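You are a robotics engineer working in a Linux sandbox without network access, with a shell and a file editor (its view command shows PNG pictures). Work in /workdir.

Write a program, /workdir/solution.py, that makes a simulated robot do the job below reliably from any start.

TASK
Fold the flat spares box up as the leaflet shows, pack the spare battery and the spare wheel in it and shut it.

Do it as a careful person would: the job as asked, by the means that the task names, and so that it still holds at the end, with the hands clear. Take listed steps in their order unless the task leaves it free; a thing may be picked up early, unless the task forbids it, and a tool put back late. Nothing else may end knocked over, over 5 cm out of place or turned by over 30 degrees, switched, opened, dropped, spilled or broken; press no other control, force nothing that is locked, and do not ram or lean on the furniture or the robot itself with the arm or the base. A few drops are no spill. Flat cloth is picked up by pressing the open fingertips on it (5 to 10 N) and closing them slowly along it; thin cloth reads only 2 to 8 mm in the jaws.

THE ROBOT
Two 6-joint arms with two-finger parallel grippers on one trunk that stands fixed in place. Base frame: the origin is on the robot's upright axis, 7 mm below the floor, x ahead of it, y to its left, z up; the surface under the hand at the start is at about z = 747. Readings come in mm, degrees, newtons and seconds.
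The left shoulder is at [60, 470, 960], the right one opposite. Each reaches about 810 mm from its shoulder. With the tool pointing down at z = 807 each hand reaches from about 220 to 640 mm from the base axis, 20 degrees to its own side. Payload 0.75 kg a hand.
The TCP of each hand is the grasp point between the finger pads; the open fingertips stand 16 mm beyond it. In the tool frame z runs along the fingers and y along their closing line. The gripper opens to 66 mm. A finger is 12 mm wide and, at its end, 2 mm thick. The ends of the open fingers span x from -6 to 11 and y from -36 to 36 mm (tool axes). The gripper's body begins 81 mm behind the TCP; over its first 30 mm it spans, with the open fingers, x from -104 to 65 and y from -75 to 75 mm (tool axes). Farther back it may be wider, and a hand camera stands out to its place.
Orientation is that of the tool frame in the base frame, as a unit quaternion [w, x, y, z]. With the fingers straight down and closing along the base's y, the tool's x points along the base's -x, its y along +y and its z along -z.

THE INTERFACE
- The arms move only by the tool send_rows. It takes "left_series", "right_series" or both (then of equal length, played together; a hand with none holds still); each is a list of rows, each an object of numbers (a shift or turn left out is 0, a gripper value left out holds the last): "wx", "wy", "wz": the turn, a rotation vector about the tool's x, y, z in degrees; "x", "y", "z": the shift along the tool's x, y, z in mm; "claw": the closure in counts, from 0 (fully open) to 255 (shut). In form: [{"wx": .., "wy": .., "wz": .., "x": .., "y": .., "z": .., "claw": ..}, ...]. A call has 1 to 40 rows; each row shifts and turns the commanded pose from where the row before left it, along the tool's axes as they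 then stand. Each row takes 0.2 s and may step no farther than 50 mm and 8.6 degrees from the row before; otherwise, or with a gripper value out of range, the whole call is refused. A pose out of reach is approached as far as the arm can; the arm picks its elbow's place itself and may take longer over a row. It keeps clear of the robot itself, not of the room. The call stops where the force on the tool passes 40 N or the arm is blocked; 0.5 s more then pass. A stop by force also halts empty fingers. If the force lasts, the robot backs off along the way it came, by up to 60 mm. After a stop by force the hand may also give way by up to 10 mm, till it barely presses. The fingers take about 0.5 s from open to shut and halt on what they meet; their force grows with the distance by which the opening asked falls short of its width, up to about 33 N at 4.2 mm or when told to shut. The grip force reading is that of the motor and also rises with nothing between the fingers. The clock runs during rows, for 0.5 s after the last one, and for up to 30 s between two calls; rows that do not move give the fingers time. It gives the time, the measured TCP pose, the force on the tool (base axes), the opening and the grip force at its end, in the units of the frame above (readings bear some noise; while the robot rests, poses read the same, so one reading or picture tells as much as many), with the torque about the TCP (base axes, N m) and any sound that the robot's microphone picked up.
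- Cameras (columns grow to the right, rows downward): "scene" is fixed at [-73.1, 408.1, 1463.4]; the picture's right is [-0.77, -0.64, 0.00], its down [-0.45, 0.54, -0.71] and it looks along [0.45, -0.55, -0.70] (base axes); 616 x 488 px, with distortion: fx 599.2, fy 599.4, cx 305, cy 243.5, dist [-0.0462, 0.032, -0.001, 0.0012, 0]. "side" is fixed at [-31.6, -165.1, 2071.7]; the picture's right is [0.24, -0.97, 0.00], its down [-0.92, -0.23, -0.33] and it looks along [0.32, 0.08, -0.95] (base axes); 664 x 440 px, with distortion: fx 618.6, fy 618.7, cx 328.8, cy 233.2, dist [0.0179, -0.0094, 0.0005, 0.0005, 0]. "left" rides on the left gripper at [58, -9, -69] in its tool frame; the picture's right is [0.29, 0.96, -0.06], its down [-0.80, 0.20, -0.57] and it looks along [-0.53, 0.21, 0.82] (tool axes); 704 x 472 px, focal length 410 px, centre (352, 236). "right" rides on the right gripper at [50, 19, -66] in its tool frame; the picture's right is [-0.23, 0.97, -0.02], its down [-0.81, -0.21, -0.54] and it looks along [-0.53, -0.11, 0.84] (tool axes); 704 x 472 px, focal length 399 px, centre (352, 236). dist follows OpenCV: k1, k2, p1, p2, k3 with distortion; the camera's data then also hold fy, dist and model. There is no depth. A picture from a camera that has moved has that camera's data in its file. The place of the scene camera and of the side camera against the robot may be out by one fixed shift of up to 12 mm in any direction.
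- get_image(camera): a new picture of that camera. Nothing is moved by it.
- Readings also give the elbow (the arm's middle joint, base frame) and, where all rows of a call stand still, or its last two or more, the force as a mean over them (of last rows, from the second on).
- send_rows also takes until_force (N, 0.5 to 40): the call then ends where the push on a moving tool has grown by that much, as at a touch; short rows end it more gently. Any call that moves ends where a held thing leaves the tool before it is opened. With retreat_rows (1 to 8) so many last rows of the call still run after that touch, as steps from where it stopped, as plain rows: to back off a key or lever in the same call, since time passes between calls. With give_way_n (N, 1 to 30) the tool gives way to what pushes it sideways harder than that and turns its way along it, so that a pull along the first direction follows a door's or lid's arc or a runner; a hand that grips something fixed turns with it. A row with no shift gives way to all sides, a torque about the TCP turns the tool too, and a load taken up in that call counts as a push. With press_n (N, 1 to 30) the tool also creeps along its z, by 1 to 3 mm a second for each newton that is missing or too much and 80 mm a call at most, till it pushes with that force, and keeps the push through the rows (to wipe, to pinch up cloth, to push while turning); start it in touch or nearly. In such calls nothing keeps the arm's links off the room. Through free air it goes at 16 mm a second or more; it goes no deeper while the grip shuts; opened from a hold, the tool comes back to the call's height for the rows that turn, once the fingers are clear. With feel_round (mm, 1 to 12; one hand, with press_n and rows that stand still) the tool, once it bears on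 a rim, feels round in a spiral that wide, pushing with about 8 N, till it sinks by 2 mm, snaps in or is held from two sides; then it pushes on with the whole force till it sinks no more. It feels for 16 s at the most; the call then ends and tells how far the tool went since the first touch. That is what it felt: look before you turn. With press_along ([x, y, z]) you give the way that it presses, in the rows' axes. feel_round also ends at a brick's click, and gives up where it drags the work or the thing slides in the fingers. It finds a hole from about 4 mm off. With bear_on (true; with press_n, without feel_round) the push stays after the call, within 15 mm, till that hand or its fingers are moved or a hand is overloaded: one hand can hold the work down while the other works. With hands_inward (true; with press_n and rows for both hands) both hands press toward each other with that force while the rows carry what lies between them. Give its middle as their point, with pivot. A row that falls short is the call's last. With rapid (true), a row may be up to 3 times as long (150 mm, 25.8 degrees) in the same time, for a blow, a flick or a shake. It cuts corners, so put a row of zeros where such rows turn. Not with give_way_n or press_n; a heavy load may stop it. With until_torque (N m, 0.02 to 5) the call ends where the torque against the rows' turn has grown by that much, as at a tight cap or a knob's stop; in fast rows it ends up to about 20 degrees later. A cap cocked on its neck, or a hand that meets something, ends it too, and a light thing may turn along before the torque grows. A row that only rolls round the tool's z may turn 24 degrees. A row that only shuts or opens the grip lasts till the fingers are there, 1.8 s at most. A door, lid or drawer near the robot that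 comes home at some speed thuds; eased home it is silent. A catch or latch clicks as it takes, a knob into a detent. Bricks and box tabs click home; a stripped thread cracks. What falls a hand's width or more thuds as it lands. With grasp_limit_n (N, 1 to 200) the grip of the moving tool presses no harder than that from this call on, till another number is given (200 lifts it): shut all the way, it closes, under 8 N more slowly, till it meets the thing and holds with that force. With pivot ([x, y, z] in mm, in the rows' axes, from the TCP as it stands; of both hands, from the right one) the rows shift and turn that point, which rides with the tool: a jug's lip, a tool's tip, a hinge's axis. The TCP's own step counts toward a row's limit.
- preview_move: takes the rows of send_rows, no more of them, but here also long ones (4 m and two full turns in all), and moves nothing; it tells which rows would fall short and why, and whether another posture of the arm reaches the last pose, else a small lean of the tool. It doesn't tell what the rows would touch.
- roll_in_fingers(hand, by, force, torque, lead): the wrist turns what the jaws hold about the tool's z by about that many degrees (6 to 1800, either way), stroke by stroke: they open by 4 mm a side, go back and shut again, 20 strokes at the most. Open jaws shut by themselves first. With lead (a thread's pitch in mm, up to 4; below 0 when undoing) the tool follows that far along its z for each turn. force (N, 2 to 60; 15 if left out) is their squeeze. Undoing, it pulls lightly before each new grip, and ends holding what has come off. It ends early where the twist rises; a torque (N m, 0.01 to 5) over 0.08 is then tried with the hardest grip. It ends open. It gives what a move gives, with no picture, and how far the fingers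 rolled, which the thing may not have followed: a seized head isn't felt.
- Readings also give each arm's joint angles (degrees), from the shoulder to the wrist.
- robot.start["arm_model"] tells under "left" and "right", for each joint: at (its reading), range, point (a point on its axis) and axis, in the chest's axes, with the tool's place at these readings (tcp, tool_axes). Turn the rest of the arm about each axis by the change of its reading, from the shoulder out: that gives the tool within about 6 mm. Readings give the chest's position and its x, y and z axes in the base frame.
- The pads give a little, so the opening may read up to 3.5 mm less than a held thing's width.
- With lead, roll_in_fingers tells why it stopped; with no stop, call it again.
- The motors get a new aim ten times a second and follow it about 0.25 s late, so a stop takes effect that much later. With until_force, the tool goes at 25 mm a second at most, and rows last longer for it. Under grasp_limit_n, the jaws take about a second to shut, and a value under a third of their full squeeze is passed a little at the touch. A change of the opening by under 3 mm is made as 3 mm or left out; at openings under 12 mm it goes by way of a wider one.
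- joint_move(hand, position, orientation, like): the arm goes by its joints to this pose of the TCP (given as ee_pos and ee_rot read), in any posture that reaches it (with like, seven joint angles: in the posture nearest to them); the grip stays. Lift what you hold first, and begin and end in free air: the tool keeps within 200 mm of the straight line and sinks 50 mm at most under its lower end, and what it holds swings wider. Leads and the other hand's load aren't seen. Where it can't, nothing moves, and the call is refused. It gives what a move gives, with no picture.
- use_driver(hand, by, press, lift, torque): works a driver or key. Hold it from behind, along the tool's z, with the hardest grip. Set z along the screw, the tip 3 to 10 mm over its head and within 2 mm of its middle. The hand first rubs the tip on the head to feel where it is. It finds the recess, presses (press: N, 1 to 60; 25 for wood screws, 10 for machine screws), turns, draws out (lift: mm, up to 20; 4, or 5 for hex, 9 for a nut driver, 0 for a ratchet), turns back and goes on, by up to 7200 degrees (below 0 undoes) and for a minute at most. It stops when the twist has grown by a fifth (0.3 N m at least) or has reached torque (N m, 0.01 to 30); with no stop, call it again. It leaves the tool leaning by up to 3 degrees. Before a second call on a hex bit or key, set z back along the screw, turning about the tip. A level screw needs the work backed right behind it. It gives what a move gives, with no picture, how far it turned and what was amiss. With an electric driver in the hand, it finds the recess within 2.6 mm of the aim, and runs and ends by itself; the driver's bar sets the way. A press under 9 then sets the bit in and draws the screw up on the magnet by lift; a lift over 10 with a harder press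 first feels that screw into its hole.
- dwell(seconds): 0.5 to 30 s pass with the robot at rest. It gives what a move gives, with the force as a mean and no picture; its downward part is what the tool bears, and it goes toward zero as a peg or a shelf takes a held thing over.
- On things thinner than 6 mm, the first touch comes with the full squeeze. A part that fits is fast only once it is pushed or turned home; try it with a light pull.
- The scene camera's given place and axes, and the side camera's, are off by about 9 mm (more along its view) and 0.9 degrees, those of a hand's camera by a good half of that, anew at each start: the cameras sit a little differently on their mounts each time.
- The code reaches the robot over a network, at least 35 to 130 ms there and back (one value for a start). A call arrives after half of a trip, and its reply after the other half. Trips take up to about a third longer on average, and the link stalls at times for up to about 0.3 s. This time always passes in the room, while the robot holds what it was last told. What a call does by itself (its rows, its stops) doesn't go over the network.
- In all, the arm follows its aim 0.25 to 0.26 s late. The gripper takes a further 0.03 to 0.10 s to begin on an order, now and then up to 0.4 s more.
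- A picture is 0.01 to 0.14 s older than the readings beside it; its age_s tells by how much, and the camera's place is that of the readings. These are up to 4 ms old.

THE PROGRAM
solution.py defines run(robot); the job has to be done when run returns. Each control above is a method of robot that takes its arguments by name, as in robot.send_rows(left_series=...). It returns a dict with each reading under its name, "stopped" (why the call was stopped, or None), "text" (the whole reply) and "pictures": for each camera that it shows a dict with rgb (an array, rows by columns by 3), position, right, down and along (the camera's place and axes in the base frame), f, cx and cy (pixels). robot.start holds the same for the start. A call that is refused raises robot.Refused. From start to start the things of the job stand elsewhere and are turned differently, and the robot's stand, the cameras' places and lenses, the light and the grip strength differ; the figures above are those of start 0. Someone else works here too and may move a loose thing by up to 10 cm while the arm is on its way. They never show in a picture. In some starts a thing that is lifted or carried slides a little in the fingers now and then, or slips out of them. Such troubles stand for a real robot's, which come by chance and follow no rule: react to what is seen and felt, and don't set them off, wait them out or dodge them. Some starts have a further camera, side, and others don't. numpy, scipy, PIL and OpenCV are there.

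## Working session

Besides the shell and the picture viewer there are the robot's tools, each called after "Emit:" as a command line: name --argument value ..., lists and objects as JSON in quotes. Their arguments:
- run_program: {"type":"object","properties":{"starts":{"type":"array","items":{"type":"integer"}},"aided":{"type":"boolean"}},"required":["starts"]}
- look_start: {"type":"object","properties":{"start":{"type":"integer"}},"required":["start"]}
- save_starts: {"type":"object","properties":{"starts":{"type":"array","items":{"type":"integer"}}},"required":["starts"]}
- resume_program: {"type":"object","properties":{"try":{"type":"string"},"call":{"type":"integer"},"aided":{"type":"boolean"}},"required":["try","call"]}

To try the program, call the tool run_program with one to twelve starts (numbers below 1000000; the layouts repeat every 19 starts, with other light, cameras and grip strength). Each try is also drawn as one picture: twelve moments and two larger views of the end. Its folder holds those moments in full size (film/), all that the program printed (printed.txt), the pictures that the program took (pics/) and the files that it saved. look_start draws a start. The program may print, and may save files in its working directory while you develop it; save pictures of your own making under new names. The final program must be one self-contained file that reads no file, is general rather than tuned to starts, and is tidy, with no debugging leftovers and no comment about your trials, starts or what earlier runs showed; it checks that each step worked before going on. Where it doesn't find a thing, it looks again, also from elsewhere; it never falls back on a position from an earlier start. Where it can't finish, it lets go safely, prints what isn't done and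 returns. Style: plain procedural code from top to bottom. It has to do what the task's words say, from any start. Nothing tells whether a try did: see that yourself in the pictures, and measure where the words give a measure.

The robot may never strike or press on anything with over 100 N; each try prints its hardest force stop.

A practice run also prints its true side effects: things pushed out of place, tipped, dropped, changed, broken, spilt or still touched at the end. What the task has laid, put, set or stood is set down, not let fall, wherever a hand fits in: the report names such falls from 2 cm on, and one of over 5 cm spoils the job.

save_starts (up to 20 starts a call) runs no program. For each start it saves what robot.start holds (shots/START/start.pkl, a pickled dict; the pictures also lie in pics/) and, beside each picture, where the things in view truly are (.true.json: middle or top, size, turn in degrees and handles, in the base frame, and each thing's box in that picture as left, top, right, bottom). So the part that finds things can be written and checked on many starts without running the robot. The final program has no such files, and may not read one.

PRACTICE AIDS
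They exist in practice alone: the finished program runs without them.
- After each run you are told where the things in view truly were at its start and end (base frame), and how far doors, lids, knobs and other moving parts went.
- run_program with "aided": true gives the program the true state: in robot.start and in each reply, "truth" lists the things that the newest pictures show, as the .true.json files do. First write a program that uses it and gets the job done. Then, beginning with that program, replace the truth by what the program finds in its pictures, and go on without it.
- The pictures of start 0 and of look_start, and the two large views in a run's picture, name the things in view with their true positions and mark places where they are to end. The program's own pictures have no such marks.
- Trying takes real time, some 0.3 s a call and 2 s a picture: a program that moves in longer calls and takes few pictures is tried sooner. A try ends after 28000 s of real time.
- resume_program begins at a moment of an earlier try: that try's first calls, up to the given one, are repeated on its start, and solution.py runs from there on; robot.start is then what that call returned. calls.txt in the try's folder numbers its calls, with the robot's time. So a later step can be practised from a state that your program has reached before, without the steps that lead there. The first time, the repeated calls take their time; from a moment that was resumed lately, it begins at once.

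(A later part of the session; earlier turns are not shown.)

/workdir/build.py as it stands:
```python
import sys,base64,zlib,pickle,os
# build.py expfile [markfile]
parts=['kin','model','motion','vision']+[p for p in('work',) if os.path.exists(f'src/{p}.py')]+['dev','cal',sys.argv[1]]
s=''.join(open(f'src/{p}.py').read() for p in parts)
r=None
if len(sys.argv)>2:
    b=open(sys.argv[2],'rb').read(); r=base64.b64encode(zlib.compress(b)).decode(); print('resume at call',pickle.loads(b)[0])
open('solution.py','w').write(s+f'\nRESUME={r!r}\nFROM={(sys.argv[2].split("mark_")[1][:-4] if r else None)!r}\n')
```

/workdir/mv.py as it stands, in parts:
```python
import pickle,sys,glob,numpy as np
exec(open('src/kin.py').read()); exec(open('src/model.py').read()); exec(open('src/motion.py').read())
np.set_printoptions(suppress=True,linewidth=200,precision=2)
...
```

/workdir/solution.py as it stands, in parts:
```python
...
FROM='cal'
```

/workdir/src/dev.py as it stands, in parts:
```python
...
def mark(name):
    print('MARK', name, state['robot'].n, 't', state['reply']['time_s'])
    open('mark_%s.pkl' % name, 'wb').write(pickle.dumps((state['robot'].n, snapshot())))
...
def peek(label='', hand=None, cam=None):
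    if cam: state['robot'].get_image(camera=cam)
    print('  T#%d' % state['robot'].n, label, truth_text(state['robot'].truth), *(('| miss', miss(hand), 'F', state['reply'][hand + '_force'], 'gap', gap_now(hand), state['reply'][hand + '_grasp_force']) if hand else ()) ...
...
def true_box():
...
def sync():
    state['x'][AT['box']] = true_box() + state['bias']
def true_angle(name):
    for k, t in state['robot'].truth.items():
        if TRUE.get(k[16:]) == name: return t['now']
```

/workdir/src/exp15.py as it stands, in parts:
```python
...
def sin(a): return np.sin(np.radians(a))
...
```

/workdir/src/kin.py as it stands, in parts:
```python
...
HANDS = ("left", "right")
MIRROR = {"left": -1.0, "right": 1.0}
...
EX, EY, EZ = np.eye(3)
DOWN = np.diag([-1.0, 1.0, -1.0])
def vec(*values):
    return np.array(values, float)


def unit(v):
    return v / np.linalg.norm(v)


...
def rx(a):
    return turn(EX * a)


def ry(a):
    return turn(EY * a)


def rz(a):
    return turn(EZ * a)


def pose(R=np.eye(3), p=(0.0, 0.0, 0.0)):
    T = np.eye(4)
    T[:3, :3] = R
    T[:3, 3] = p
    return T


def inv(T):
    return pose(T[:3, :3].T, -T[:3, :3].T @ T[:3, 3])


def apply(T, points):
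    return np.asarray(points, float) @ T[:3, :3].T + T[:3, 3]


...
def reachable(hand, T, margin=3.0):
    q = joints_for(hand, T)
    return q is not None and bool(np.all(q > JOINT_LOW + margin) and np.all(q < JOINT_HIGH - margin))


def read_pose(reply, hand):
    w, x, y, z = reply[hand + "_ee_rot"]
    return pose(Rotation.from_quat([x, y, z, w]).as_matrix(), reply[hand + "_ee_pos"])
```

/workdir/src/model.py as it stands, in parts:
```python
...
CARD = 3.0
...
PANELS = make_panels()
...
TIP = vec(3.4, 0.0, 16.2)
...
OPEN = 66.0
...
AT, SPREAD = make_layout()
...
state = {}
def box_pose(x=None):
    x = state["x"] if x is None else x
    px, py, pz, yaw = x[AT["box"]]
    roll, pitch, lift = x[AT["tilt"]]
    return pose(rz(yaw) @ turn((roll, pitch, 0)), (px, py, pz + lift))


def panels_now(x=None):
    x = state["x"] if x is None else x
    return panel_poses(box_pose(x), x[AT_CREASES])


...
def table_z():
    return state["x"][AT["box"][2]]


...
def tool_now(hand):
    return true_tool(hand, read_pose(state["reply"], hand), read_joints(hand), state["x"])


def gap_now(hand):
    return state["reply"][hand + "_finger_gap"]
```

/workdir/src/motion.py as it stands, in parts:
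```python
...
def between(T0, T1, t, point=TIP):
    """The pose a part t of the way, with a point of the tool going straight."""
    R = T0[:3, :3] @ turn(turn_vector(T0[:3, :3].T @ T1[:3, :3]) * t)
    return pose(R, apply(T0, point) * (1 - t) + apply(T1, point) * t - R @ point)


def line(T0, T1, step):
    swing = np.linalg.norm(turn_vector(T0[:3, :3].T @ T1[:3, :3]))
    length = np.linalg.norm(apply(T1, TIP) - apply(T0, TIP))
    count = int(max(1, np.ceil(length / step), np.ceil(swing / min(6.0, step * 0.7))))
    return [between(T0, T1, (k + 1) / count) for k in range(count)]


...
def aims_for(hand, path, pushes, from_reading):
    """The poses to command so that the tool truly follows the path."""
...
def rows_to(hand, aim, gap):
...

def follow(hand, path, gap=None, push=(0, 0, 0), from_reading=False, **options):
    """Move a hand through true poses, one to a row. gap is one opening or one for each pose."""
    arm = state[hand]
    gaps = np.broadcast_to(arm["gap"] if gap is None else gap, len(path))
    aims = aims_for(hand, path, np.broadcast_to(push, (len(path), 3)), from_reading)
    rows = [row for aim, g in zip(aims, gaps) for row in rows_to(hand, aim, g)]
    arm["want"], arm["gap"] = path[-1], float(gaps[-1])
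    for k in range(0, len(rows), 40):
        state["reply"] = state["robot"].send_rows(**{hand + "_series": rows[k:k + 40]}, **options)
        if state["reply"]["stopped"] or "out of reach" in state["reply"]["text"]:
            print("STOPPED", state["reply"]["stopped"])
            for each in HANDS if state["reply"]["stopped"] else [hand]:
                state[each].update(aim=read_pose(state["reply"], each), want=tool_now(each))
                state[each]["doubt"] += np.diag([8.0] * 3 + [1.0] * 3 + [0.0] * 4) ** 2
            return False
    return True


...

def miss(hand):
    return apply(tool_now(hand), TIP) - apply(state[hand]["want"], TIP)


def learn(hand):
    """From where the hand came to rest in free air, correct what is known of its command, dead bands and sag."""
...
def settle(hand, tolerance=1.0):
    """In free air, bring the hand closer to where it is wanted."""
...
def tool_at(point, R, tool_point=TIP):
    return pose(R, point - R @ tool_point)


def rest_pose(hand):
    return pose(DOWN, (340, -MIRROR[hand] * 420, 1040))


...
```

```bash
cd /workdir && python3 - <<'E'
s=open('src/motion.py').read()
a=s.index('def follow('); b=s.index('def miss(')
s=s[:a]+'''def rows_for(hand, path, gap=None, push=(0, 0, 0), from_reading=False):
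    """Rows that take a hand through true poses. gap and push (N at the fingertips) are one value or one for each pose."""
    arm = state[hand]
    gaps = np.broadcast_to(arm["gap"] if gap is None else gap, len(path))
    aims = aims_for(hand, path, np.broadcast_to(push, (len(path), 3)), from_reading)
    arm["want"], arm["gap"] = path[-1], float(gaps[-1])
    return [row for aim, g in zip(aims, gaps) for row in rows_to(hand, aim, g)]


def play(rows, **options):
    """Send the rows of one or both hands; tells whether they ran to their end."""
    count = max(map(len, rows.values()))
    rows = {hand + "_series": r + [{"claw": r[-1]["claw"]}] * (count - len(r)) for hand, r in rows.items()}
    for k in range(0, count, 40):
        reply = state["reply"] = state["robot"].send_rows(**{key: r[k:k + 40] for key, r in rows.items()}, **options)
        astray = [hand for hand in HANDS if reply["stopped"] or hand + " hand out of reach" in reply["text"]]
        for hand in astray:
            state[hand].update(aim=read_pose(reply, hand), want=tool_now(hand))
            state[hand]["doubt"] += np.diag([8.0] * 3 + [1.0] * 3 + [0.0] * 4) ** 2
        if astray:
            return False
    return True


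def follow(hand, path, gap=None, push=(0, 0, 0), from_reading=False, **options):
    return play({hand: rows_for(hand, path, gap, push, from_reading)}, **options)


def path_through(hand, poses, step):
    path = [state[hand]["want"]]
    for T in poses:
        path += line(path[-1], T, step)
    return path[1:]


def move(hand, *poses, step=30.0, gap=None, **options):
    return follow(hand, path_through(hand, poses, step), gap, **options)


'''+s[b:]
s=s.replace('''def rest_pose''','''def shifted(T, shift):
    return pose(p=shift) @ T


def rest_pose''')
open('src/motion.py','w').write(s)
s=open('src/kin.py').read()
s=s.replace('''def unit(v):''','''def sin(degrees):
    return np.sin(np.radians(degrees))


def cos(degrees):
    return np.cos(np.radians(degrees))


def unit(v):''')
open('src/kin.py','w').write(s)
E
cat > src/work.py <<'E'


# ---------------------------------------------------------------- the work

def leaning(hand, lean, yaw=0.0):
    """Fingers down, the tool leaning toward its own shoulder; at yaw 90 they close along x."""
    s = MIRROR[hand]
    return rx(s * lean) @ rz(s * yaw) @ DOWN


def crease_frame(name, along=0.0):
    """On a crease: x toward the parent panel, z out of its inner face."""
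    parent, point, out, _ = PANELS[name]
    side = np.cross(EZ, -out)
    return panels_now()[parent] @ pose(np.c_[-out, side, EZ], point + np.abs(side) * along)


def pad_pose(hand, C, u, w, tilt, lean, gap=OPEN):
    """The tip of the outer finger at (u, w) in a crease's frame, with the tool tilted inward."""
    flip = np.sign(C[1, 1]) * MIRROR[hand]
    R = ry(tilt) @ rx(lean * flip) @ rz(90 * flip) @ DOWN
    return C @ tool_at(vec(u, 0, w), R, TIP + EY * flip * gap / 2 + EX * 5 * np.clip(-R[2, 0] * 20, -1, 1))


def slide_blank(goal):
    start = box_pose()
    grips = {}
    for hand, places in (("left", [(0, 170), (-70, 170), (-116, 130)]), ("right", [(0, -180), (60, -120), (60, -50)])):
        R = leaning(hand, 20, 90)
        grips[hand] = next([tool_at(apply(between(start, goal, t, np.zeros(3)), (*p, CARD)), R, TIP + 5 * EX) for t in np.linspace(0, 1, 30)]
                           for p in places if reachable(hand, tool_at(apply(start, (*p, 0)), R), 3))
    for hand, path in grips.items():
        move(hand, shifted(path[0], EZ * 80), gap=0)
        move(hand, shifted(path[0], EZ * 10), step=15)
        settle(hand)
        move(hand, path[0], step=3)
        follow(hand, path[:1], push=-EZ * 8)
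    play({hand: rows_for(hand, path, push=-EZ * 8) for hand, path in grips.items()})
    play({hand: rows_for(hand, line(path[-1], shifted(path[-1], EZ * 80), 15)) for hand, path in grips.items()})


def carry(hand, start, goal):
    move(hand, shifted(start, EZ * 80), gap=OPEN)
    move(hand, shifted(start, EZ * 25), step=15)
    settle(hand)
    move(hand, start, step=6)
    follow(hand, [start] * 6, 0, grasp_limit_n=15)
    print('grip', gap_now(hand), state['reply'][hand + '_grasp_force'])
    move(hand, shifted(start, EZ * 80), shifted(goal, EZ * 80), shifted(goal, EZ * 15), step=20)
    settle(hand)
    move(hand, goal, step=4)
    follow(hand, [goal] * 3, OPEN, grasp_limit_n=200)
    move(hand, shifted(goal, EZ * 80), step=15)
E
cat > src/exp16.py <<'E'
LEAN = {'left': 15, 'right': 20}
Y = 0
def show(h, name, l):
    sync(); C = crease_frame(name, Y); T = inv(C) @ tool_now(h); g = gap_now(h); flip = np.sign(C[1, 1]) * MIRROR[h]
    print('#%d' % state['robot'].n, l, true_angle(name), 'A', apply(T, TIP + 5 * EX - EY * flip * g / 2)[::2], 'B', apply(T, TIP + 5 * EX + EY * flip * g / 2)[::2], *[(np.array(state['reply'][k + '_force']) @ C[:3, :3]).round() for k in HANDS], 'miss', miss(h) @ C[:3, :3], true_box())
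def setdown(h, name, u, tilt, w=-1.5, gap=66):
    C = crease_frame(name, Y)
    P = lambda u, w: pad_pose(h, C, u, w, tilt, LEAN[h], gap)
    move(h, P(u - 5, 70), gap=gap); move(h, P(u - 5, w + 8), step=15); settle(h, .7)
    move(h, P(u - 5, w), step=3); move(h, P(u - 5, w), P(u, w), step=2, push=-EZ * 7 * (w < 0)); show(h, name, 'set')
def lift(h, name, W=48, top=42, n=12):
    C = crease_frame(name, Y)
    follow(h, [pad_pose(h, C, -W, -1.5, -3.5, LEAN[h])] * 2, None, C[:3, 0] * n - EZ * 7); show(h, name, 'push')
    for ths in np.linspace(0, top, 16)[1:].reshape(3, 5):
        path = []
        for th in ths:
            u, _, w = ry(th) @ vec(-W, 0, -1.5)
            path.append(pad_pose(h, C, u, w, np.degrees(np.arcsin((w - 1.5) / 66)), LEAN[h]))
        follow(h, path, None, C[:3, 0] * n - EZ * 7); show(h, name, 'lift %d' % th)
    move(h, pose(p=-C[:3, 0] * 18 + EZ * 5) @ state[h]['want'], pad_pose(h, C, -W - 5, 40, 0, LEAN[h]), step=8); show(h, name, 'off')
    assert true_angle(name) > 8
def roll(h, name, W=48, top=175):
    rest = true_angle(name)
    e = ry(rest) @ vec(-W, 0, -1.5); depth = min(e[2] + 1, 12)
    setdown(h, name, e[0] + 0.17 * depth, -4, e[2] - depth)
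    C = crease_frame(name, Y)
    for ths in np.linspace(rest, top, 31)[1:].reshape(6, 5):
        path, push = [], []
        for th in ths:
            t = np.interp(th, [rest, 45, 90, 140], [-4, 0, 0, -25])
            p = ry(th) @ vec(-W, 0, -1.5) + ry(max(th, t + 84)) @ vec(depth, 0, 0)
            path.append(pad_pose(h, C, p[0], p[2], t, LEAN[h]))
            push.append(C[:3, :3] @ (ry(max(th, 100)) @ EZ) * 12)
        follow(h, path, None, push); show(h, name, 'roll %d' % th)
    path = [pad_pose(h, C, *(ry(th) @ vec(-W + depth, 0, -1.5))[::2], np.interp(th, [90, 140], [0, -25]), LEAN[h]) for th in np.arange(top, 70, -15)]
    follow(h, path); move(h, pose(p=EZ * 50) @ path[-1]); show(h, name, 'off')
def main():
    if FROM == 'cal':
        state['robot'].get_image(camera='scene'); state['bias'] = state['x'][AT['box']] - true_box()
        for name, x in (('spare wheel', 330), ('spare battery', 440)):
            t = state['robot'].truth[name]
            R = rz((t['yaw'] + 90) % 180 - 90 if 'batt' in name else 0) @ DOWN
            carry('left', tool_at(vec(*t['centre'][:2], table_z() + 4), R), tool_at(vec(x, 250, table_z() + 4), DOWN))
        slide_blank(pose(rz(-6), (377, -50, table_z()))); state['robot'].get_image(camera='scene'); peek('slid'); sync()
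        mark('slid')
    state['robot'].get_image(camera='scene')
    setdown('right', 'far side', -48, -3.5)
    setdown('left', 'near side', -48, -3.5)
    lift('right', 'far side'); roll('right', 'far side')
    mark('far')
    LEAN['right'] = 15
    setdown('right', 'far side', -1.5, -20)
    lift('left', 'near side'); roll('left', 'near side')
    mark('sides')
E
python3 build.py exp16 runs/006_start10/mark_cal.pkl
```

```text
resume at call 45
```

Emit:
resume_program --try "006_start10" --call 45 --aided true

```text
start 10: the program ran to its end; ended at 173 s after 59 calls; force stops 0; side effects: the hand isn't clear of pit box; picture: runs/031_start10/film.png
truly, at the start (base frame, mm): flat spares box middle [390.0, -187.0, 735.0], turned 179.0 degrees; spare battery middle [449.0, 105.0, 743.0], turned -31.0 degrees; flat spares box inside top [390.0, -189.0, 737.0], turned 179.0 degrees; spare wheel middle [343.0, 54.0, 743.0], turned -85.0 degrees; flat spares box right side middle [274.0, -185.0, 735.0], turned to 0.0 degrees (shut 90.0, open 0.0); flat spares box right front ear middle [276.0, -63.0, 735.0], turned to -0.0 degrees (shut 90.0, open 0.0); flat spares box front wall middle [392.0, -66.0, 735.0], turned to -0.0 degrees (shut 90.0, open 0.0); flat spares box wall top middle [392.0, -39.0, 735.0], turned to -0.0 degrees (shut 90.0, open 0.0); flat spares box right back ear middle [272.0, -305.0, 735.0], turned to 0.0 degrees (shut 90.0, open 0.0); flat spares box back wall middle [388.0, -308.0, 735.0], turned to -0.0 degrees (shut 90.0, open 0.0); flat spares box inner wall middle [392.0, -12.0, 735.0], turned to 0.0 degrees (shut 90.0, open 0.0); flat spares box left side middle [505.0, -189.0, 735.0], turned to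 0.0 degrees (shut 90.0, open 0.0); flat spares box left front ear middle [507.0, -66.0, 735.0], turned to -0.0 degrees (shut 90.0, open 0.0); flat spares box left back ear middle [503.0, -309.0, 735.0], turned to 0.0 degrees (shut 90.0, open 0.0); flat spares box right lid wing middle [280.0, -425.0, 735.0], turned to 0.0 degrees (shut 90.0, open 0.0); flat spares box lid middle [386.0, -423.0, 735.0], turned to 0.0 degrees (shut 90.0, open 0.0)
truly, at the end (base frame, mm): flat spares box middle [375.0, -69.0, 735.0], turned 177.0 degrees; spare battery middle [444.0, 254.0, 743.0], turned 0.0 degrees; flat spares box inside top [375.0, -71.0, 737.0], turned 177.0 degrees; spare wheel middle [331.0, 252.0, 743.0], turned -84.0 degrees; flat spares box right side middle [260.0, -64.0, 736.0], turned to 0.0 degrees (shut 90.0, open 0.0); flat spares box left side middle [491.0, -75.0, 736.0], turned to 0.1 degrees (shut 90.0, open 0.0); flat spares box right back ear middle [254.0, -184.0, 736.0], turned to 0.0 degrees (shut 90.0, open 0.0); flat spares box right front ear middle [266.0, 59.0, 736.0], turned to 0.0 degrees (shut 90.0, open 0.0); flat spares box left back ear middle [484.0, -195.0, 736.0], turned to 0.0 degrees (shut 90.0, open 0.0); flat spares box left front ear middle [497.0, 47.0, 736.0], turned to 0.0 degrees (shut 90.0, open 0.0); flat spares box back wall middle [369.0, -190.0, 735.0], turned to -0.0 degrees (shut 90.0, open 0.0); flat spares box front wall middle [381.0, 51.0, 736.0], turned to 0.0 degrees (shut 90.0, open 0.0); flat spares box wall top middle [383.0, 79.0, 736.0], turned to -0.0 degrees (shut 90.0, open 0.0); flat spares box inner wall middle [384.0, 105.0, 736.0], turned to 0.0 degrees (shut 90.0, open 0.0); flat spares box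 right lid wing middle [257.0, -303.0, 736.0], turned to 0.1 degrees (shut 90.0, open 0.0); flat spares box left lid wing middle [469.0, -314.0, 736.0], turned to 0.1 degrees (shut 90.0, open 0.0)
truly, parts that move: flat spares box right side turns from 90 (shut) to 0 (open) degrees: 0 at the start, 0 to 0 on the way, 0 at the end; flat spares box right front ear turns from 90 (shut) to 0 (open) degrees: -0 at the start, -0 to -0 on the way, 0 at the end; flat spares box front wall turns from 90 (shut) to 0 (open) degrees: -0 at the start, -0 to -0 on the way, 0 at the end; flat spares box wall top turns from 90 (shut) to 0 (open) degrees: -0 at the start, -0 to -0 on the way, -0 at the end; flat spares box right back ear turns from 90 (shut) to 0 (open) degrees: 0 at the start, 0 to 0 on the way, 0 at the end; flat spares box back wall turns from 90 (shut) to 0 (open) degrees: -0 at the start, -0 to -0 on the way, -0 at the end; flat spares box inner wall turns from 90 (shut) to 0 (open) degrees: 0 at the start, 0 to 0 on the way, 0 at the end; flat spares box left side turns from 90 (shut) to 0 (open) degrees: 0 at the start, 0 to 0.1 on the way, 0.1 at the end
```

```bash
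cd /workdir && cat $(ls -d runs/* | tail -1)/out.txt | cut -c1-200
```

```text
grip 51.5 12.3
grip 33.5 13.6
  T#82 slid box [382.0, -69.0, 736.0] -3.0 tilt 0 
MARK slid 82 t 142.8
#91 set -0.0 A [16.3  3.1] B [-49.6  -0.5] [ 1.  1. -7.] [-15. -11.  -1.] miss [-0.9  2.8  0.8] [381.4 -69.6   0.   -3.3]
#99 set 0.0 A [13.1  2.4] B [-52.8  -1.4] [-7. 12. 10.] [13. 10. -0.] miss [-5.2 -0.5  0. ] [381.  -69.6   0.   -3.5]
#100 push -0.0 A [16.5  3.8] B [-49.4  -0.5] [  7. -11.  10.] [-17.  -7.   2.] miss [4.8 1.6 1.1] [374.8 -69.6   0.   -2.7]
#101 lift 14 0.1 A [20.8  2.3] B [-43.5   9.7] [  8. -10.  10.] [-15.  -5.   6.] miss [9.5 0.2 0.1] [374.4 -69.8   0.   -2.9]
#102 lift 28 0.1 A [24.2  2.4] B [-37.5  20.6] [  7. -10.  10.] [-13.  -6.   5.] miss [11.6 -1.6  0.1] [374.4 -69.8   0.   -2.9]
#103 lift 42 0.1 A [25.2  2.4] B [-32.6  30.4] [  7. -10.  11.] [-11.  -7.   4.] miss [10.1 -1.4  0.1] [374.4 -69.8   0.   -2.9]
#104 off 0.1 A [ 7.7 39.9] B [-58.3  40.4] [ 7. -9. 11.] [12.  9.  2.] miss [0.5 1.1 0.2] [375.2 -69.4   0.   -2.9]
Traceback (most recent call last):
  File "solution.py", line 738, in run
    main()
    ~~~~^^
  File "solution.py", line 830, in main
    lift('right', 'far side'); roll('right', 'far side')
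    ~~~~^^^^^^^^^^^^^^^^^^^^^
  File "solution.py", line 802, in lift
    assert true_angle(name) > 8
           ^^^^^^^^^^^^^^^^^^^^
AssertionError
```

```bash
cd /workdir && python3 - <<'E'
s=open('src/exp16.py').read()
s=s.replace("LEAN = {'left': 15, 'right': 20}","LEAN = {'left': 10, 'right': 0}").replace("Y = 0\n","Y = 0\n")
s=s.replace("push=-EZ * 7 * (w < 0)","push=-EZ * 12 * (w < 0)")
a=s.index('def lift'); b=s.index('def roll')
s=s[:a]+'''def lift(h, name, W=48, top=42, n=14):
    C = crease_frame(name, Y)
    T = pad_pose(h, C, -W, -1.5, -3.5, LEAN[h])
    follow(h, [T] * 5, None, - EZ * 12, press_n=n, press_along=(C[:3, 0] @ T[:3, :3]).tolist()); show(h, name, 'push')
    for ths in np.linspace(0, top, 16)[1:].reshape(5, 3):
        path = []
        for th in ths:
            u, _, w = ry(th) @ vec(-W, 0, -1.5)
            path.append(pad_pose(h, C, u, w, np.degrees(np.arcsin((w - 1.5) / 66)), LEAN[h]))
        follow(h, path, None, - EZ * 7, press_n=n, press_along=(C[:3, 0] @ path[0][:3, :3]).tolist()); show(h, name, 'lift %d' % th)
    move(h, pose(p=-C[:3, 0] * 40 + EZ * 5) @ state[h]['want'], pad_pose(h, C, -W - 25, 40, 0, LEAN[h]), step=8); show(h, name, 'off')
    state[h]['doubt'][:3, :3] += np.eye(3) * 900; learn(h)
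    assert true_angle(name) > 8
'''+s[b:]
s=s.replace("LEAN['right'] = 15","LEAN['left'] = 0")
open('src/exp16.py','w').write(s)
E
python3 build.py exp16 runs/031_start10/mark_slid.pkl
```

```text
resume at call 82
```

Emit:
resume_program --try "031_start10" --call 82 --aided true

```text
start 10: the program ran to its end; ended at 173 s after 22 calls; force stops 0; side effects: the hand isn't clear of pit box; picture: runs/032_start10/film.png
truly, at the start (base frame, mm): flat spares box middle [390.0, -187.0, 735.0], turned 179.0 degrees; spare battery middle [449.0, 105.0, 743.0], turned -31.0 degrees; flat spares box inside top [390.0, -189.0, 737.0], turned 179.0 degrees; spare wheel middle [343.0, 54.0, 743.0], turned -85.0 degrees; flat spares box right side middle [274.0, -185.0, 735.0], turned to 0.0 degrees (shut 90.0, open 0.0); flat spares box right front ear middle [276.0, -63.0, 735.0], turned to -0.0 degrees (shut 90.0, open 0.0); flat spares box front wall middle [392.0, -66.0, 735.0], turned to -0.0 degrees (shut 90.0, open 0.0); flat spares box wall top middle [392.0, -39.0, 735.0], turned to -0.0 degrees (shut 90.0, open 0.0); flat spares box right back ear middle [272.0, -305.0, 735.0], turned to 0.0 degrees (shut 90.0, open 0.0); flat spares box back wall middle [388.0, -308.0, 735.0], turned to -0.0 degrees (shut 90.0, open 0.0); flat spares box inner wall middle [392.0, -12.0, 735.0], turned to 0.0 degrees (shut 90.0, open 0.0); flat spares box left side middle [505.0, -189.0, 735.0], turned to 0.0 degrees (shut 90.0, open 0.0); flat spares box left front ear middle [507.0, -66.0, 735.0], turned to -0.0 degrees (shut 90.0, open 0.0); flat spares box left back ear middle [503.0, -309.0, 735.0], turned to 0.0 degrees (shut 90.0, open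 0.0); flat spares box right lid wing middle [280.0, -425.0, 735.0], turned to 0.0 degrees (shut 90.0, open 0.0); flat spares box lid middle [386.0, -423.0, 735.0], turned to 0.0 degrees (shut 90.0, open 0.0)
truly, at the end (base frame, mm): flat spares box middle [376.0, -73.0, 736.0], turned 175.0 degrees; spare battery middle [444.0, 254.0, 743.0], turned 0.0 degrees; flat spares box inside top [376.0, -75.0, 737.0], turned 175.0 degrees; spare wheel middle [331.0, 252.0, 743.0], turned -84.0 degrees; flat spares box right side middle [261.0, -62.0, 736.0], turned to 0.0 degrees (shut 90.0, open 0.0); flat spares box left side middle [492.0, -84.0, 736.0], turned to 0.1 degrees (shut 90.0, open 0.0); flat spares box right back ear middle [250.0, -182.0, 736.0], turned to 0.0 degrees (shut 90.0, open 0.0); flat spares box right front ear middle [273.0, 60.0, 736.0], turned to 0.0 degrees (shut 90.0, open 0.0); flat spares box left front ear middle [503.0, 38.0, 736.0], turned to 0.0 degrees (shut 90.0, open 0.0); flat spares box left back ear middle [480.0, -204.0, 736.0], turned to 0.0 degrees (shut 90.0, open 0.0); flat spares box front wall middle [388.0, 47.0, 736.0], turned to 0.0 degrees (shut 90.0, open 0.0); flat spares box back wall middle [365.0, -193.0, 736.0], turned to 0.0 degrees (shut 90.0, open 0.0); flat spares box wall top middle [391.0, 74.0, 736.0], turned to -0.0 degrees (shut 90.0, open 0.0); flat spares box inner wall middle [393.0, 101.0, 736.0], turned to 0.0 degrees (shut 90.0, open 0.0); flat spares box right lid wing middle [248.0, -302.0, 736.0], turned to 0.1 degrees (shut 90.0, open 0.0); flat spares box lid middle [354.0, -308.0, 736.0], turned to -0.0 degrees (shut 90.0, open 0.0)
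truly, parts that move: flat spares box right side turns from 90 (shut) to 0 (open) degrees: 0 at the start, 0 to 0 on the way, 0 at the end; flat spares box right front ear turns from 90 (shut) to 0 (open) degrees: -0 at the start, -0 to -0 on the way, 0 at the end; flat spares box front wall turns from 90 (shut) to 0 (open) degrees: -0 at the start, -0 to -0 on the way, 0 at the end; flat spares box wall top turns from 90 (shut) to 0 (open) degrees: -0 at the start, -0 to -0 on the way, -0 at the end; flat spares box right back ear turns from 90 (shut) to 0 (open) degrees: 0 at the start, 0 to 0 on the way, 0 at the end; flat spares box back wall turns from 90 (shut) to 0 (open) degrees: -0 at the start, -0 to -0 on the way, 0 at the end; flat spares box inner wall turns from 90 (shut) to 0 (open) degrees: 0 at the start, 0 to 0 on the way, 0 at the end; flat spares box left side turns from 90 (shut) to 0 (open) degrees: 0 at the start, 0 to 10 on the way, 0.1 at the end
```

```bash
cd /workdir && cat $(ls -d runs/* | tail -1)/out.txt | cut -c1-200
```

```text
#89 set -0.0 A [15.   2.8] B [-50.9  -0.8] [-1.  0. -6.] [-20. -18.   3.] miss [-3.5  3.6  0.5] [382.8 -68.6   0.   -3.5]
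#97 set 0.0 A [14.1  1.9] B [-51.8  -1.6] [-7.  9. 14.] [17. 16.  3.] miss [-3.7  0.  -0.3] [382.8 -68.6   0.   -3.5]
#98 push 0.0 A [16.6  2. ] B [-49.3  -0.9] [ 7. -9. 16.] [-22. -15.  11.] miss [4.9 7.3 0. ] [376.4 -70.2   0.   -3.8]
#99 lift 8 10.0 A [17.4  2.1] B [-48.4   7.5] [ 7. -8. 16.] [-25. -14.  -2.] miss [ 5.5 14.9  1.3] [376.  -74.    0.   -5.5]
#100 lift 16 0.1 A [30.5  2.5] B [-33.5  13.5] [ 7. -8. 15.] [-11.  -9.   3.] miss [18.7  7.4  1. ] [376.  -73.2   0.   -5.3]
#101 lift 25 0.1 A [44.7  2.6] B [-17.9  20.1] [ 5. -7. 16.] [-11. -11.   1.] miss [32.   5.7  1. ] [376.  -73.2   0.   -5.3]
#102 lift 33 0.1 A [47.7  4.9] B [-13.8  28.9] [ 7. -7. 15.] [-18. -13.   2.] miss [32.7 10.4  3.6] [376.4 -73.2   0.   -5.5]
#103 lift 42 0.1 A [39.7 13.5] B [-18.7  44. ] [ 9. -9. 18.] [-26. -13.   6.] miss [23.3 12.7 12.7] [376.4 -73.2   0.   -5.5]
#104 off 0.1 A [36.2 41.1] B [-29.7  41.7] [ 6. -6. 15.] [12. 15.  2.] miss [49.2  2.6  1.4] [376.4 -73.2   0.   -5.5]
Traceback (most recent call last):
  File "solution.py", line 738, in run
    main()
    ~~~~^^
  File "solution.py", line 832, in main
    lift('right', 'far side'); roll('right', 'far side')
    ~~~~^^^^^^^^^^^^^^^^^^^^^
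  File "solution.py", line 804, in lift
    assert true_angle(name) > 8
           ^^^^^^^^^^^^^^^^^^^^
AssertionError
```

```bash
cd /workdir && ls && cat build.py && cat src/kin.py src/model.py
```

```text
build.py
cams0.pkl
cams1.pkl
fit0.py
fit1.py
fit2.py
fit3.py
fit4.py
fit5.py
fit6.py
geo0.py
mont.py
mv.py
pics
plat.py
runs
shots
solution.py
src
start0
summ.py
top.py
truthgeo.pkl
import sys,base64,zlib,pickle,os
# build.py expfile [markfile]
parts=['kin','model','motion','vision']+[p for p in('work',) if os.path.exists(f'src/{p}.py')]+['dev','cal',sys.argv[1]]
s=''.join(open(f'src/{p}.py').read() for p in parts)
r=None
if len(sys.argv)>2:
    b=open(sys.argv[2],'rb').read(); r=base64.b64encode(zlib.compress(b)).decode(); print('resume at call',pickle.loads(b)[0])
open('solution.py','w').write(s+f'\nRESUME={r!r}\nFROM={(sys.argv[2].split("mark_")[1][:-4] if r else None)!r}\n')
import numpy as np
import cv2
from scipy.spatial.transform import Rotation

HANDS = ("left", "right")
MIRROR = {"left": -1.0, "right": 1.0}
SHOULDER = {"left": np.array([60.0, 470.0, 960.0]), "right": np.array([60.0, -470.0, 960.0])}
UPPER_ARM = np.array([59.55, 0.0, 300.0])
FOREARM = 300.0
WRIST_TO_TCP = 199.8
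JOINT_LOW = np.array([-175.0, -30.0, 27.0, -175.0, -105.0, -175.0])
JOINT_HIGH = np.array([175.0, 70.0, 178.0, 175.0, 126.0, 175.0])
EX, EY, EZ = np.eye(3)
DOWN = np.diag([-1.0, 1.0, -1.0])


def vec(*values):
    return np.array(values, float)


def sin(degrees):
    return np.sin(np.radians(degrees))


def cos(degrees):
    return np.cos(np.radians(degrees))


def unit(v):
    return v / np.linalg.norm(v)


def turn(rotvec):
    """Rotation matrix of a rotation vector in degrees."""
    return cv2.Rodrigues(np.radians(np.asarray(rotvec, float)))[0]


def turn_vector(R):
    return Rotation.from_matrix(R).as_rotvec(degrees=True)


def rx(a):
    return turn(EX * a)


def ry(a):
    return turn(EY * a)


def rz(a):
    return turn(EZ * a)


def pose(R=np.eye(3), p=(0.0, 0.0, 0.0)):
    T = np.eye(4)
    T[:3, :3] = R
    T[:3, 3] = p
    return T


def inv(T):
    return pose(T[:3, :3].T, -T[:3, :3].T @ T[:3, 3])


def apply(T, points):
    return np.asarray(points, float) @ T[:3, :3].T + T[:3, 3]


def about(point, rotvec):
    """The motion that turns about an axis through a point."""
    R = turn(rotvec)
    return pose(R, point - R @ point)


def arm_chain(hand, q):
    """Tool pose, joint axes and points on them for six joint angles."""
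    s = MIRROR[hand]
    R1 = rz(s * q[0])
    elbow = SHOULDER[hand] + R1 @ ry(q[1]) @ UPPER_ARM
    R3 = R1 @ ry(q[1] + q[2])
    wrist = elbow + FOREARM * R3[:, 2]
    R5 = R3 @ rz(s * q[3]) @ ry(q[4])
    R6 = R5 @ rz(s * q[5])
    axes = np.array([s * EZ, R1[:, 1], R1[:, 1], s * R3[:, 2], R5[:, 1], s * R5[:, 2]])
    points = np.array([SHOULDER[hand], SHOULDER[hand], elbow, wrist, wrist, wrist])
    return pose(R6, wrist + WRIST_TO_TCP * R6[:, 2]), axes, points


def joints_for(hand, T):
    """Elbow-up joint angles for a tool pose, or None if it is too far."""
    s = MIRROR[hand]
    w = T[:3, 3] - WRIST_TO_TCP * T[:3, 2] - SHOULDER[hand]
    reach, upper = np.linalg.norm(w), np.linalg.norm(UPPER_ARM)
    if reach >= upper + FOREARM:
        return None
    azimuth = np.degrees(np.arctan2(w[1], w[0]))
    slope = np.degrees(np.arctan2(np.hypot(w[0], w[1]), w[2]))
    a = np.degrees(np.arccos((upper ** 2 + reach ** 2 - FOREARM ** 2) / (2 * upper * reach)))
    b = np.degrees(np.arccos((FOREARM ** 2 + reach ** 2 - upper ** 2) / (2 * FOREARM * reach)))
    shoulder = slope - a - np.degrees(np.arctan2(UPPER_ARM[0], UPPER_ARM[2]))
    W = (rz(azimuth) @ ry(slope + b)).T @ T[:3, :3]
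    roll, bend, spin = np.degrees([np.arctan2(W[1, 2], W[0, 2]), np.arccos(np.clip(W[2, 2], -1, 1)),
                                   np.arctan2(W[2, 1], -W[2, 0])])
    return vec(s * azimuth, shoulder, slope + b - shoulder, s * roll, bend, s * spin)


def reachable(hand, T, margin=3.0):
    q = joints_for(hand, T)
    return q is not None and bool(np.all(q > JOINT_LOW + margin) and np.all(q < JOINT_HIGH - margin))


def read_pose(reply, hand):
    w, x, y, z = reply[hand + "_ee_rot"]
    return pose(Rotation.from_quat([x, y, z, w]).as_matrix(), reply[hand + "_ee_pos"])


# ---------------------------------------------------------------- the box and the fingers
# Box frame: origin under the middle of the floor panel, y toward the front wall, z up.

CARD = 3.0


def both_sides(half):
    return half + [(-x, y) for x, y in reversed(half)]


def make_panels():
    """name -> (parent, point on the crease, way that the flat panel points, outline)."""
    panels = {
        "floor": (None, (0, 0), EY, both_sides([(91.5, 96.6), (91.5, -96.6)])),
        "front": ("floor", (0, 96.6), EY, both_sides([(93, 144.6), (93, 101), (91.3, 96.6)])),
        "rim": ("front", (0, 144.6), EY, both_sides([(88.7, 151.3), (88.7, 144.6)])),
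        "inner": ("rim", (0, 151.3), EY, both_sides(
            [(32.8, 197.4), (34.8, 200.4), (65.9, 200.4), (67.9, 197.4), (85.8, 197.4), (88.7, 151.3)])),
        "back": ("floor", (0, -96.6), -EY, both_sides([(91.5, -96.6), (91.5, -144.8)])),
        "lid": ("back", (0, -144.8), -EY, both_sides([(87.3, -144.8), (87.3, -328)])),
        "flap": ("lid", (0, -328), -EY, both_sides([(82.3, -328), (70.4, -367.4)])),
    }
    for side, s in (("near", -1), ("far", 1)):
        for name, parent, (x, y), out, outline in (
                ("side", "floor", (91.5, 0), s * EX, [(91.5, 93), (139.5, 93), (139.5, -93), (91.5, -93)]),
                ("front ear", side + " side", (116, 93), EY,
                 [(94.7, 93), (94.7, 153), (127.6, 153), (137.6, 133), (137.6, 93)]),
                ("back ear", side + " side", (116, -93), -EY,
                 [(137.6, -93), (137.6, -128.3), (127.6, -148.6), (94.7, -148.6), (94.7, -93)]),
                ("wing", "lid", (87.3, -236), s * EX,
                 [(87.3, -150.3), (94.4, -152), (102.2, -157), (109.6, -164.7), (118, -177.1), (126.9, -194.6),
                  (126.9, -305.6), (87.3, -321.2)])):
            panels[side + " " + name] = (parent, (s * x, y), out, [(s * u, v) for u, v in outline][::s])
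    return {name: (parent, vec(*point, CARD / 2), out, np.array(outline, float))
            for name, (parent, point, out, outline) in panels.items()}


PANELS = make_panels()
CREASES = list(PANELS)[1:]
SLOTS = [np.array([(s * 32.1, 87.8), (s * 68.6, 87.8), (s * 68.6, 92.3), (s * 32.1, 92.3)][::s]) for s in (1, -1)]


def inside(outline, points):
    a, b = outline, np.roll(outline, -1, 0)
    x, y = points[:, :1], points[:, 1:2]
    crossing = a[:, 0] + (y - a[:, 1]) * (b[:, 0] - a[:, 0]) / (b[:, 1] - a[:, 1] + 1e-9)
    return (((a[:, 1] > y) != (b[:, 1] > y)) & (x < crossing)).sum(1) % 2 == 1


def make_edge_points():
    """Points along all outlines: panel number, place, outward normal, and whether the card is cut there."""
    rows = []
    for number, outline in [*enumerate(p[3] for p in PANELS.values()), (0, SLOTS[0]), (0, SLOTS[1])]:
        for a, b in zip(outline, np.roll(outline, -1, 0)):
            count = int(np.linalg.norm(b - a) / 4)
            along = unit(b - a)
            rows += [(number, *(a + (b - a) * (k + 0.5) / count), 0, -along[1], along[0], 0) for k in range(count)]
    rows = np.array(rows)
    beyond = rows[:, 1:3] + 0.8 * rows[:, 4:6]
    joined = np.any([inside(p[3], beyond) & (rows[:, 0] != k) for k, p in enumerate(PANELS.values())], axis=0)
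    return rows[:, 0].astype(int), rows[:, 1:4], rows[:, 4:7], ~joined


EDGE_PANEL, EDGE_POINT, EDGE_NORMAL, EDGE_CUT = make_edge_points()

TIP = vec(3.4, 0.0, 16.2)
FINGER = np.array([(-1.6, 0, 16.2), (8.4, 0, 16.2), (-1.6, 1.5, 16.2), (8.4, 1.5, 16.2),
                   (-16.6, 4.2, -25), (15.3, 4.2, -25), (-16.6, 20.1, -25), (16.4, 20.1, -25)])
OPEN = 66.0


def panel_poses(box, angles):
    """For each panel, the map from its place in the flat blank to the room."""
    poses = {"floor": box}
    for name, angle in zip(CREASES, angles):
        parent, point, out, _ = PANELS[name]
        poses[name] = poses[parent] @ about(point, vec(out[1], -out[0], 0) * angle)
    return poses


# ---------------------------------------------------------------- what is known
# One Gaussian estimate holds the box, its creases, and the errors of the joints and the cameras.

def make_layout():
    spreads = {"box": [100, 100, 12, 30], "tilt": [0.01] * 3, "shake": [0.1] * 3 + [0.4] * 3}
    spreads.update({name: [0.01] for name in CREASES})
    for hand in HANDS:
        spreads[hand + " joints"] = [1.0, 0.6, 0.6, 2.5, 1.5, 3.0]
        spreads[hand] = [0.5] * 3 + [6.0] * 3
    for camera in ("scene", "side"):
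        spreads[camera] = [1.0] * 3 + [12.0] * 3
    ends = np.cumsum([len(s) for s in spreads.values()])
    places = {name: np.arange(end - len(s), end) for (name, s), end in zip(spreads.items(), ends)}
    return places, np.concatenate(list(spreads.values()))


AT, SPREAD = make_layout()
AT_CREASES = np.concatenate([AT[name] for name in CREASES])
state = {}


def box_pose(x=None):
    x = state["x"] if x is None else x
    px, py, pz, yaw = x[AT["box"]]
    roll, pitch, lift = x[AT["tilt"]]
    return pose(rz(yaw) @ turn((roll, pitch, 0)), (px, py, pz + lift))


def panels_now(x=None):
    x = state["x"] if x is None else x
    return panel_poses(box_pose(x), x[AT_CREASES])


def angle(name):
    return float(state["x"][AT[name][0]])


def table_z():
    return state["x"][AT["box"][2]]


def loosen(name, spread):
    """Note that a part of the estimate may have changed by about so much."""
    state["P"][AT[name], AT[name]] += np.square(spread)


def expect(name, value, spread):
    state["x"][AT[name]] = value
    loosen(name, spread)


def true_tool(hand, read, joints, x):
    """Where the tool is, given where it is read."""
    return arm_chain(hand, joints + x[AT[hand + " joints"]])[0] @ inv(arm_chain(hand, joints)[0]) @ read


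def read_joints(hand):
    return np.delete(state["reply"][hand + "_joint angles"], 2)


def tool_now(hand):
    return true_tool(hand, read_pose(state["reply"], hand), read_joints(hand), state["x"])


def gap_now(hand):
    return state["reply"][hand + "_finger_gap"]
```

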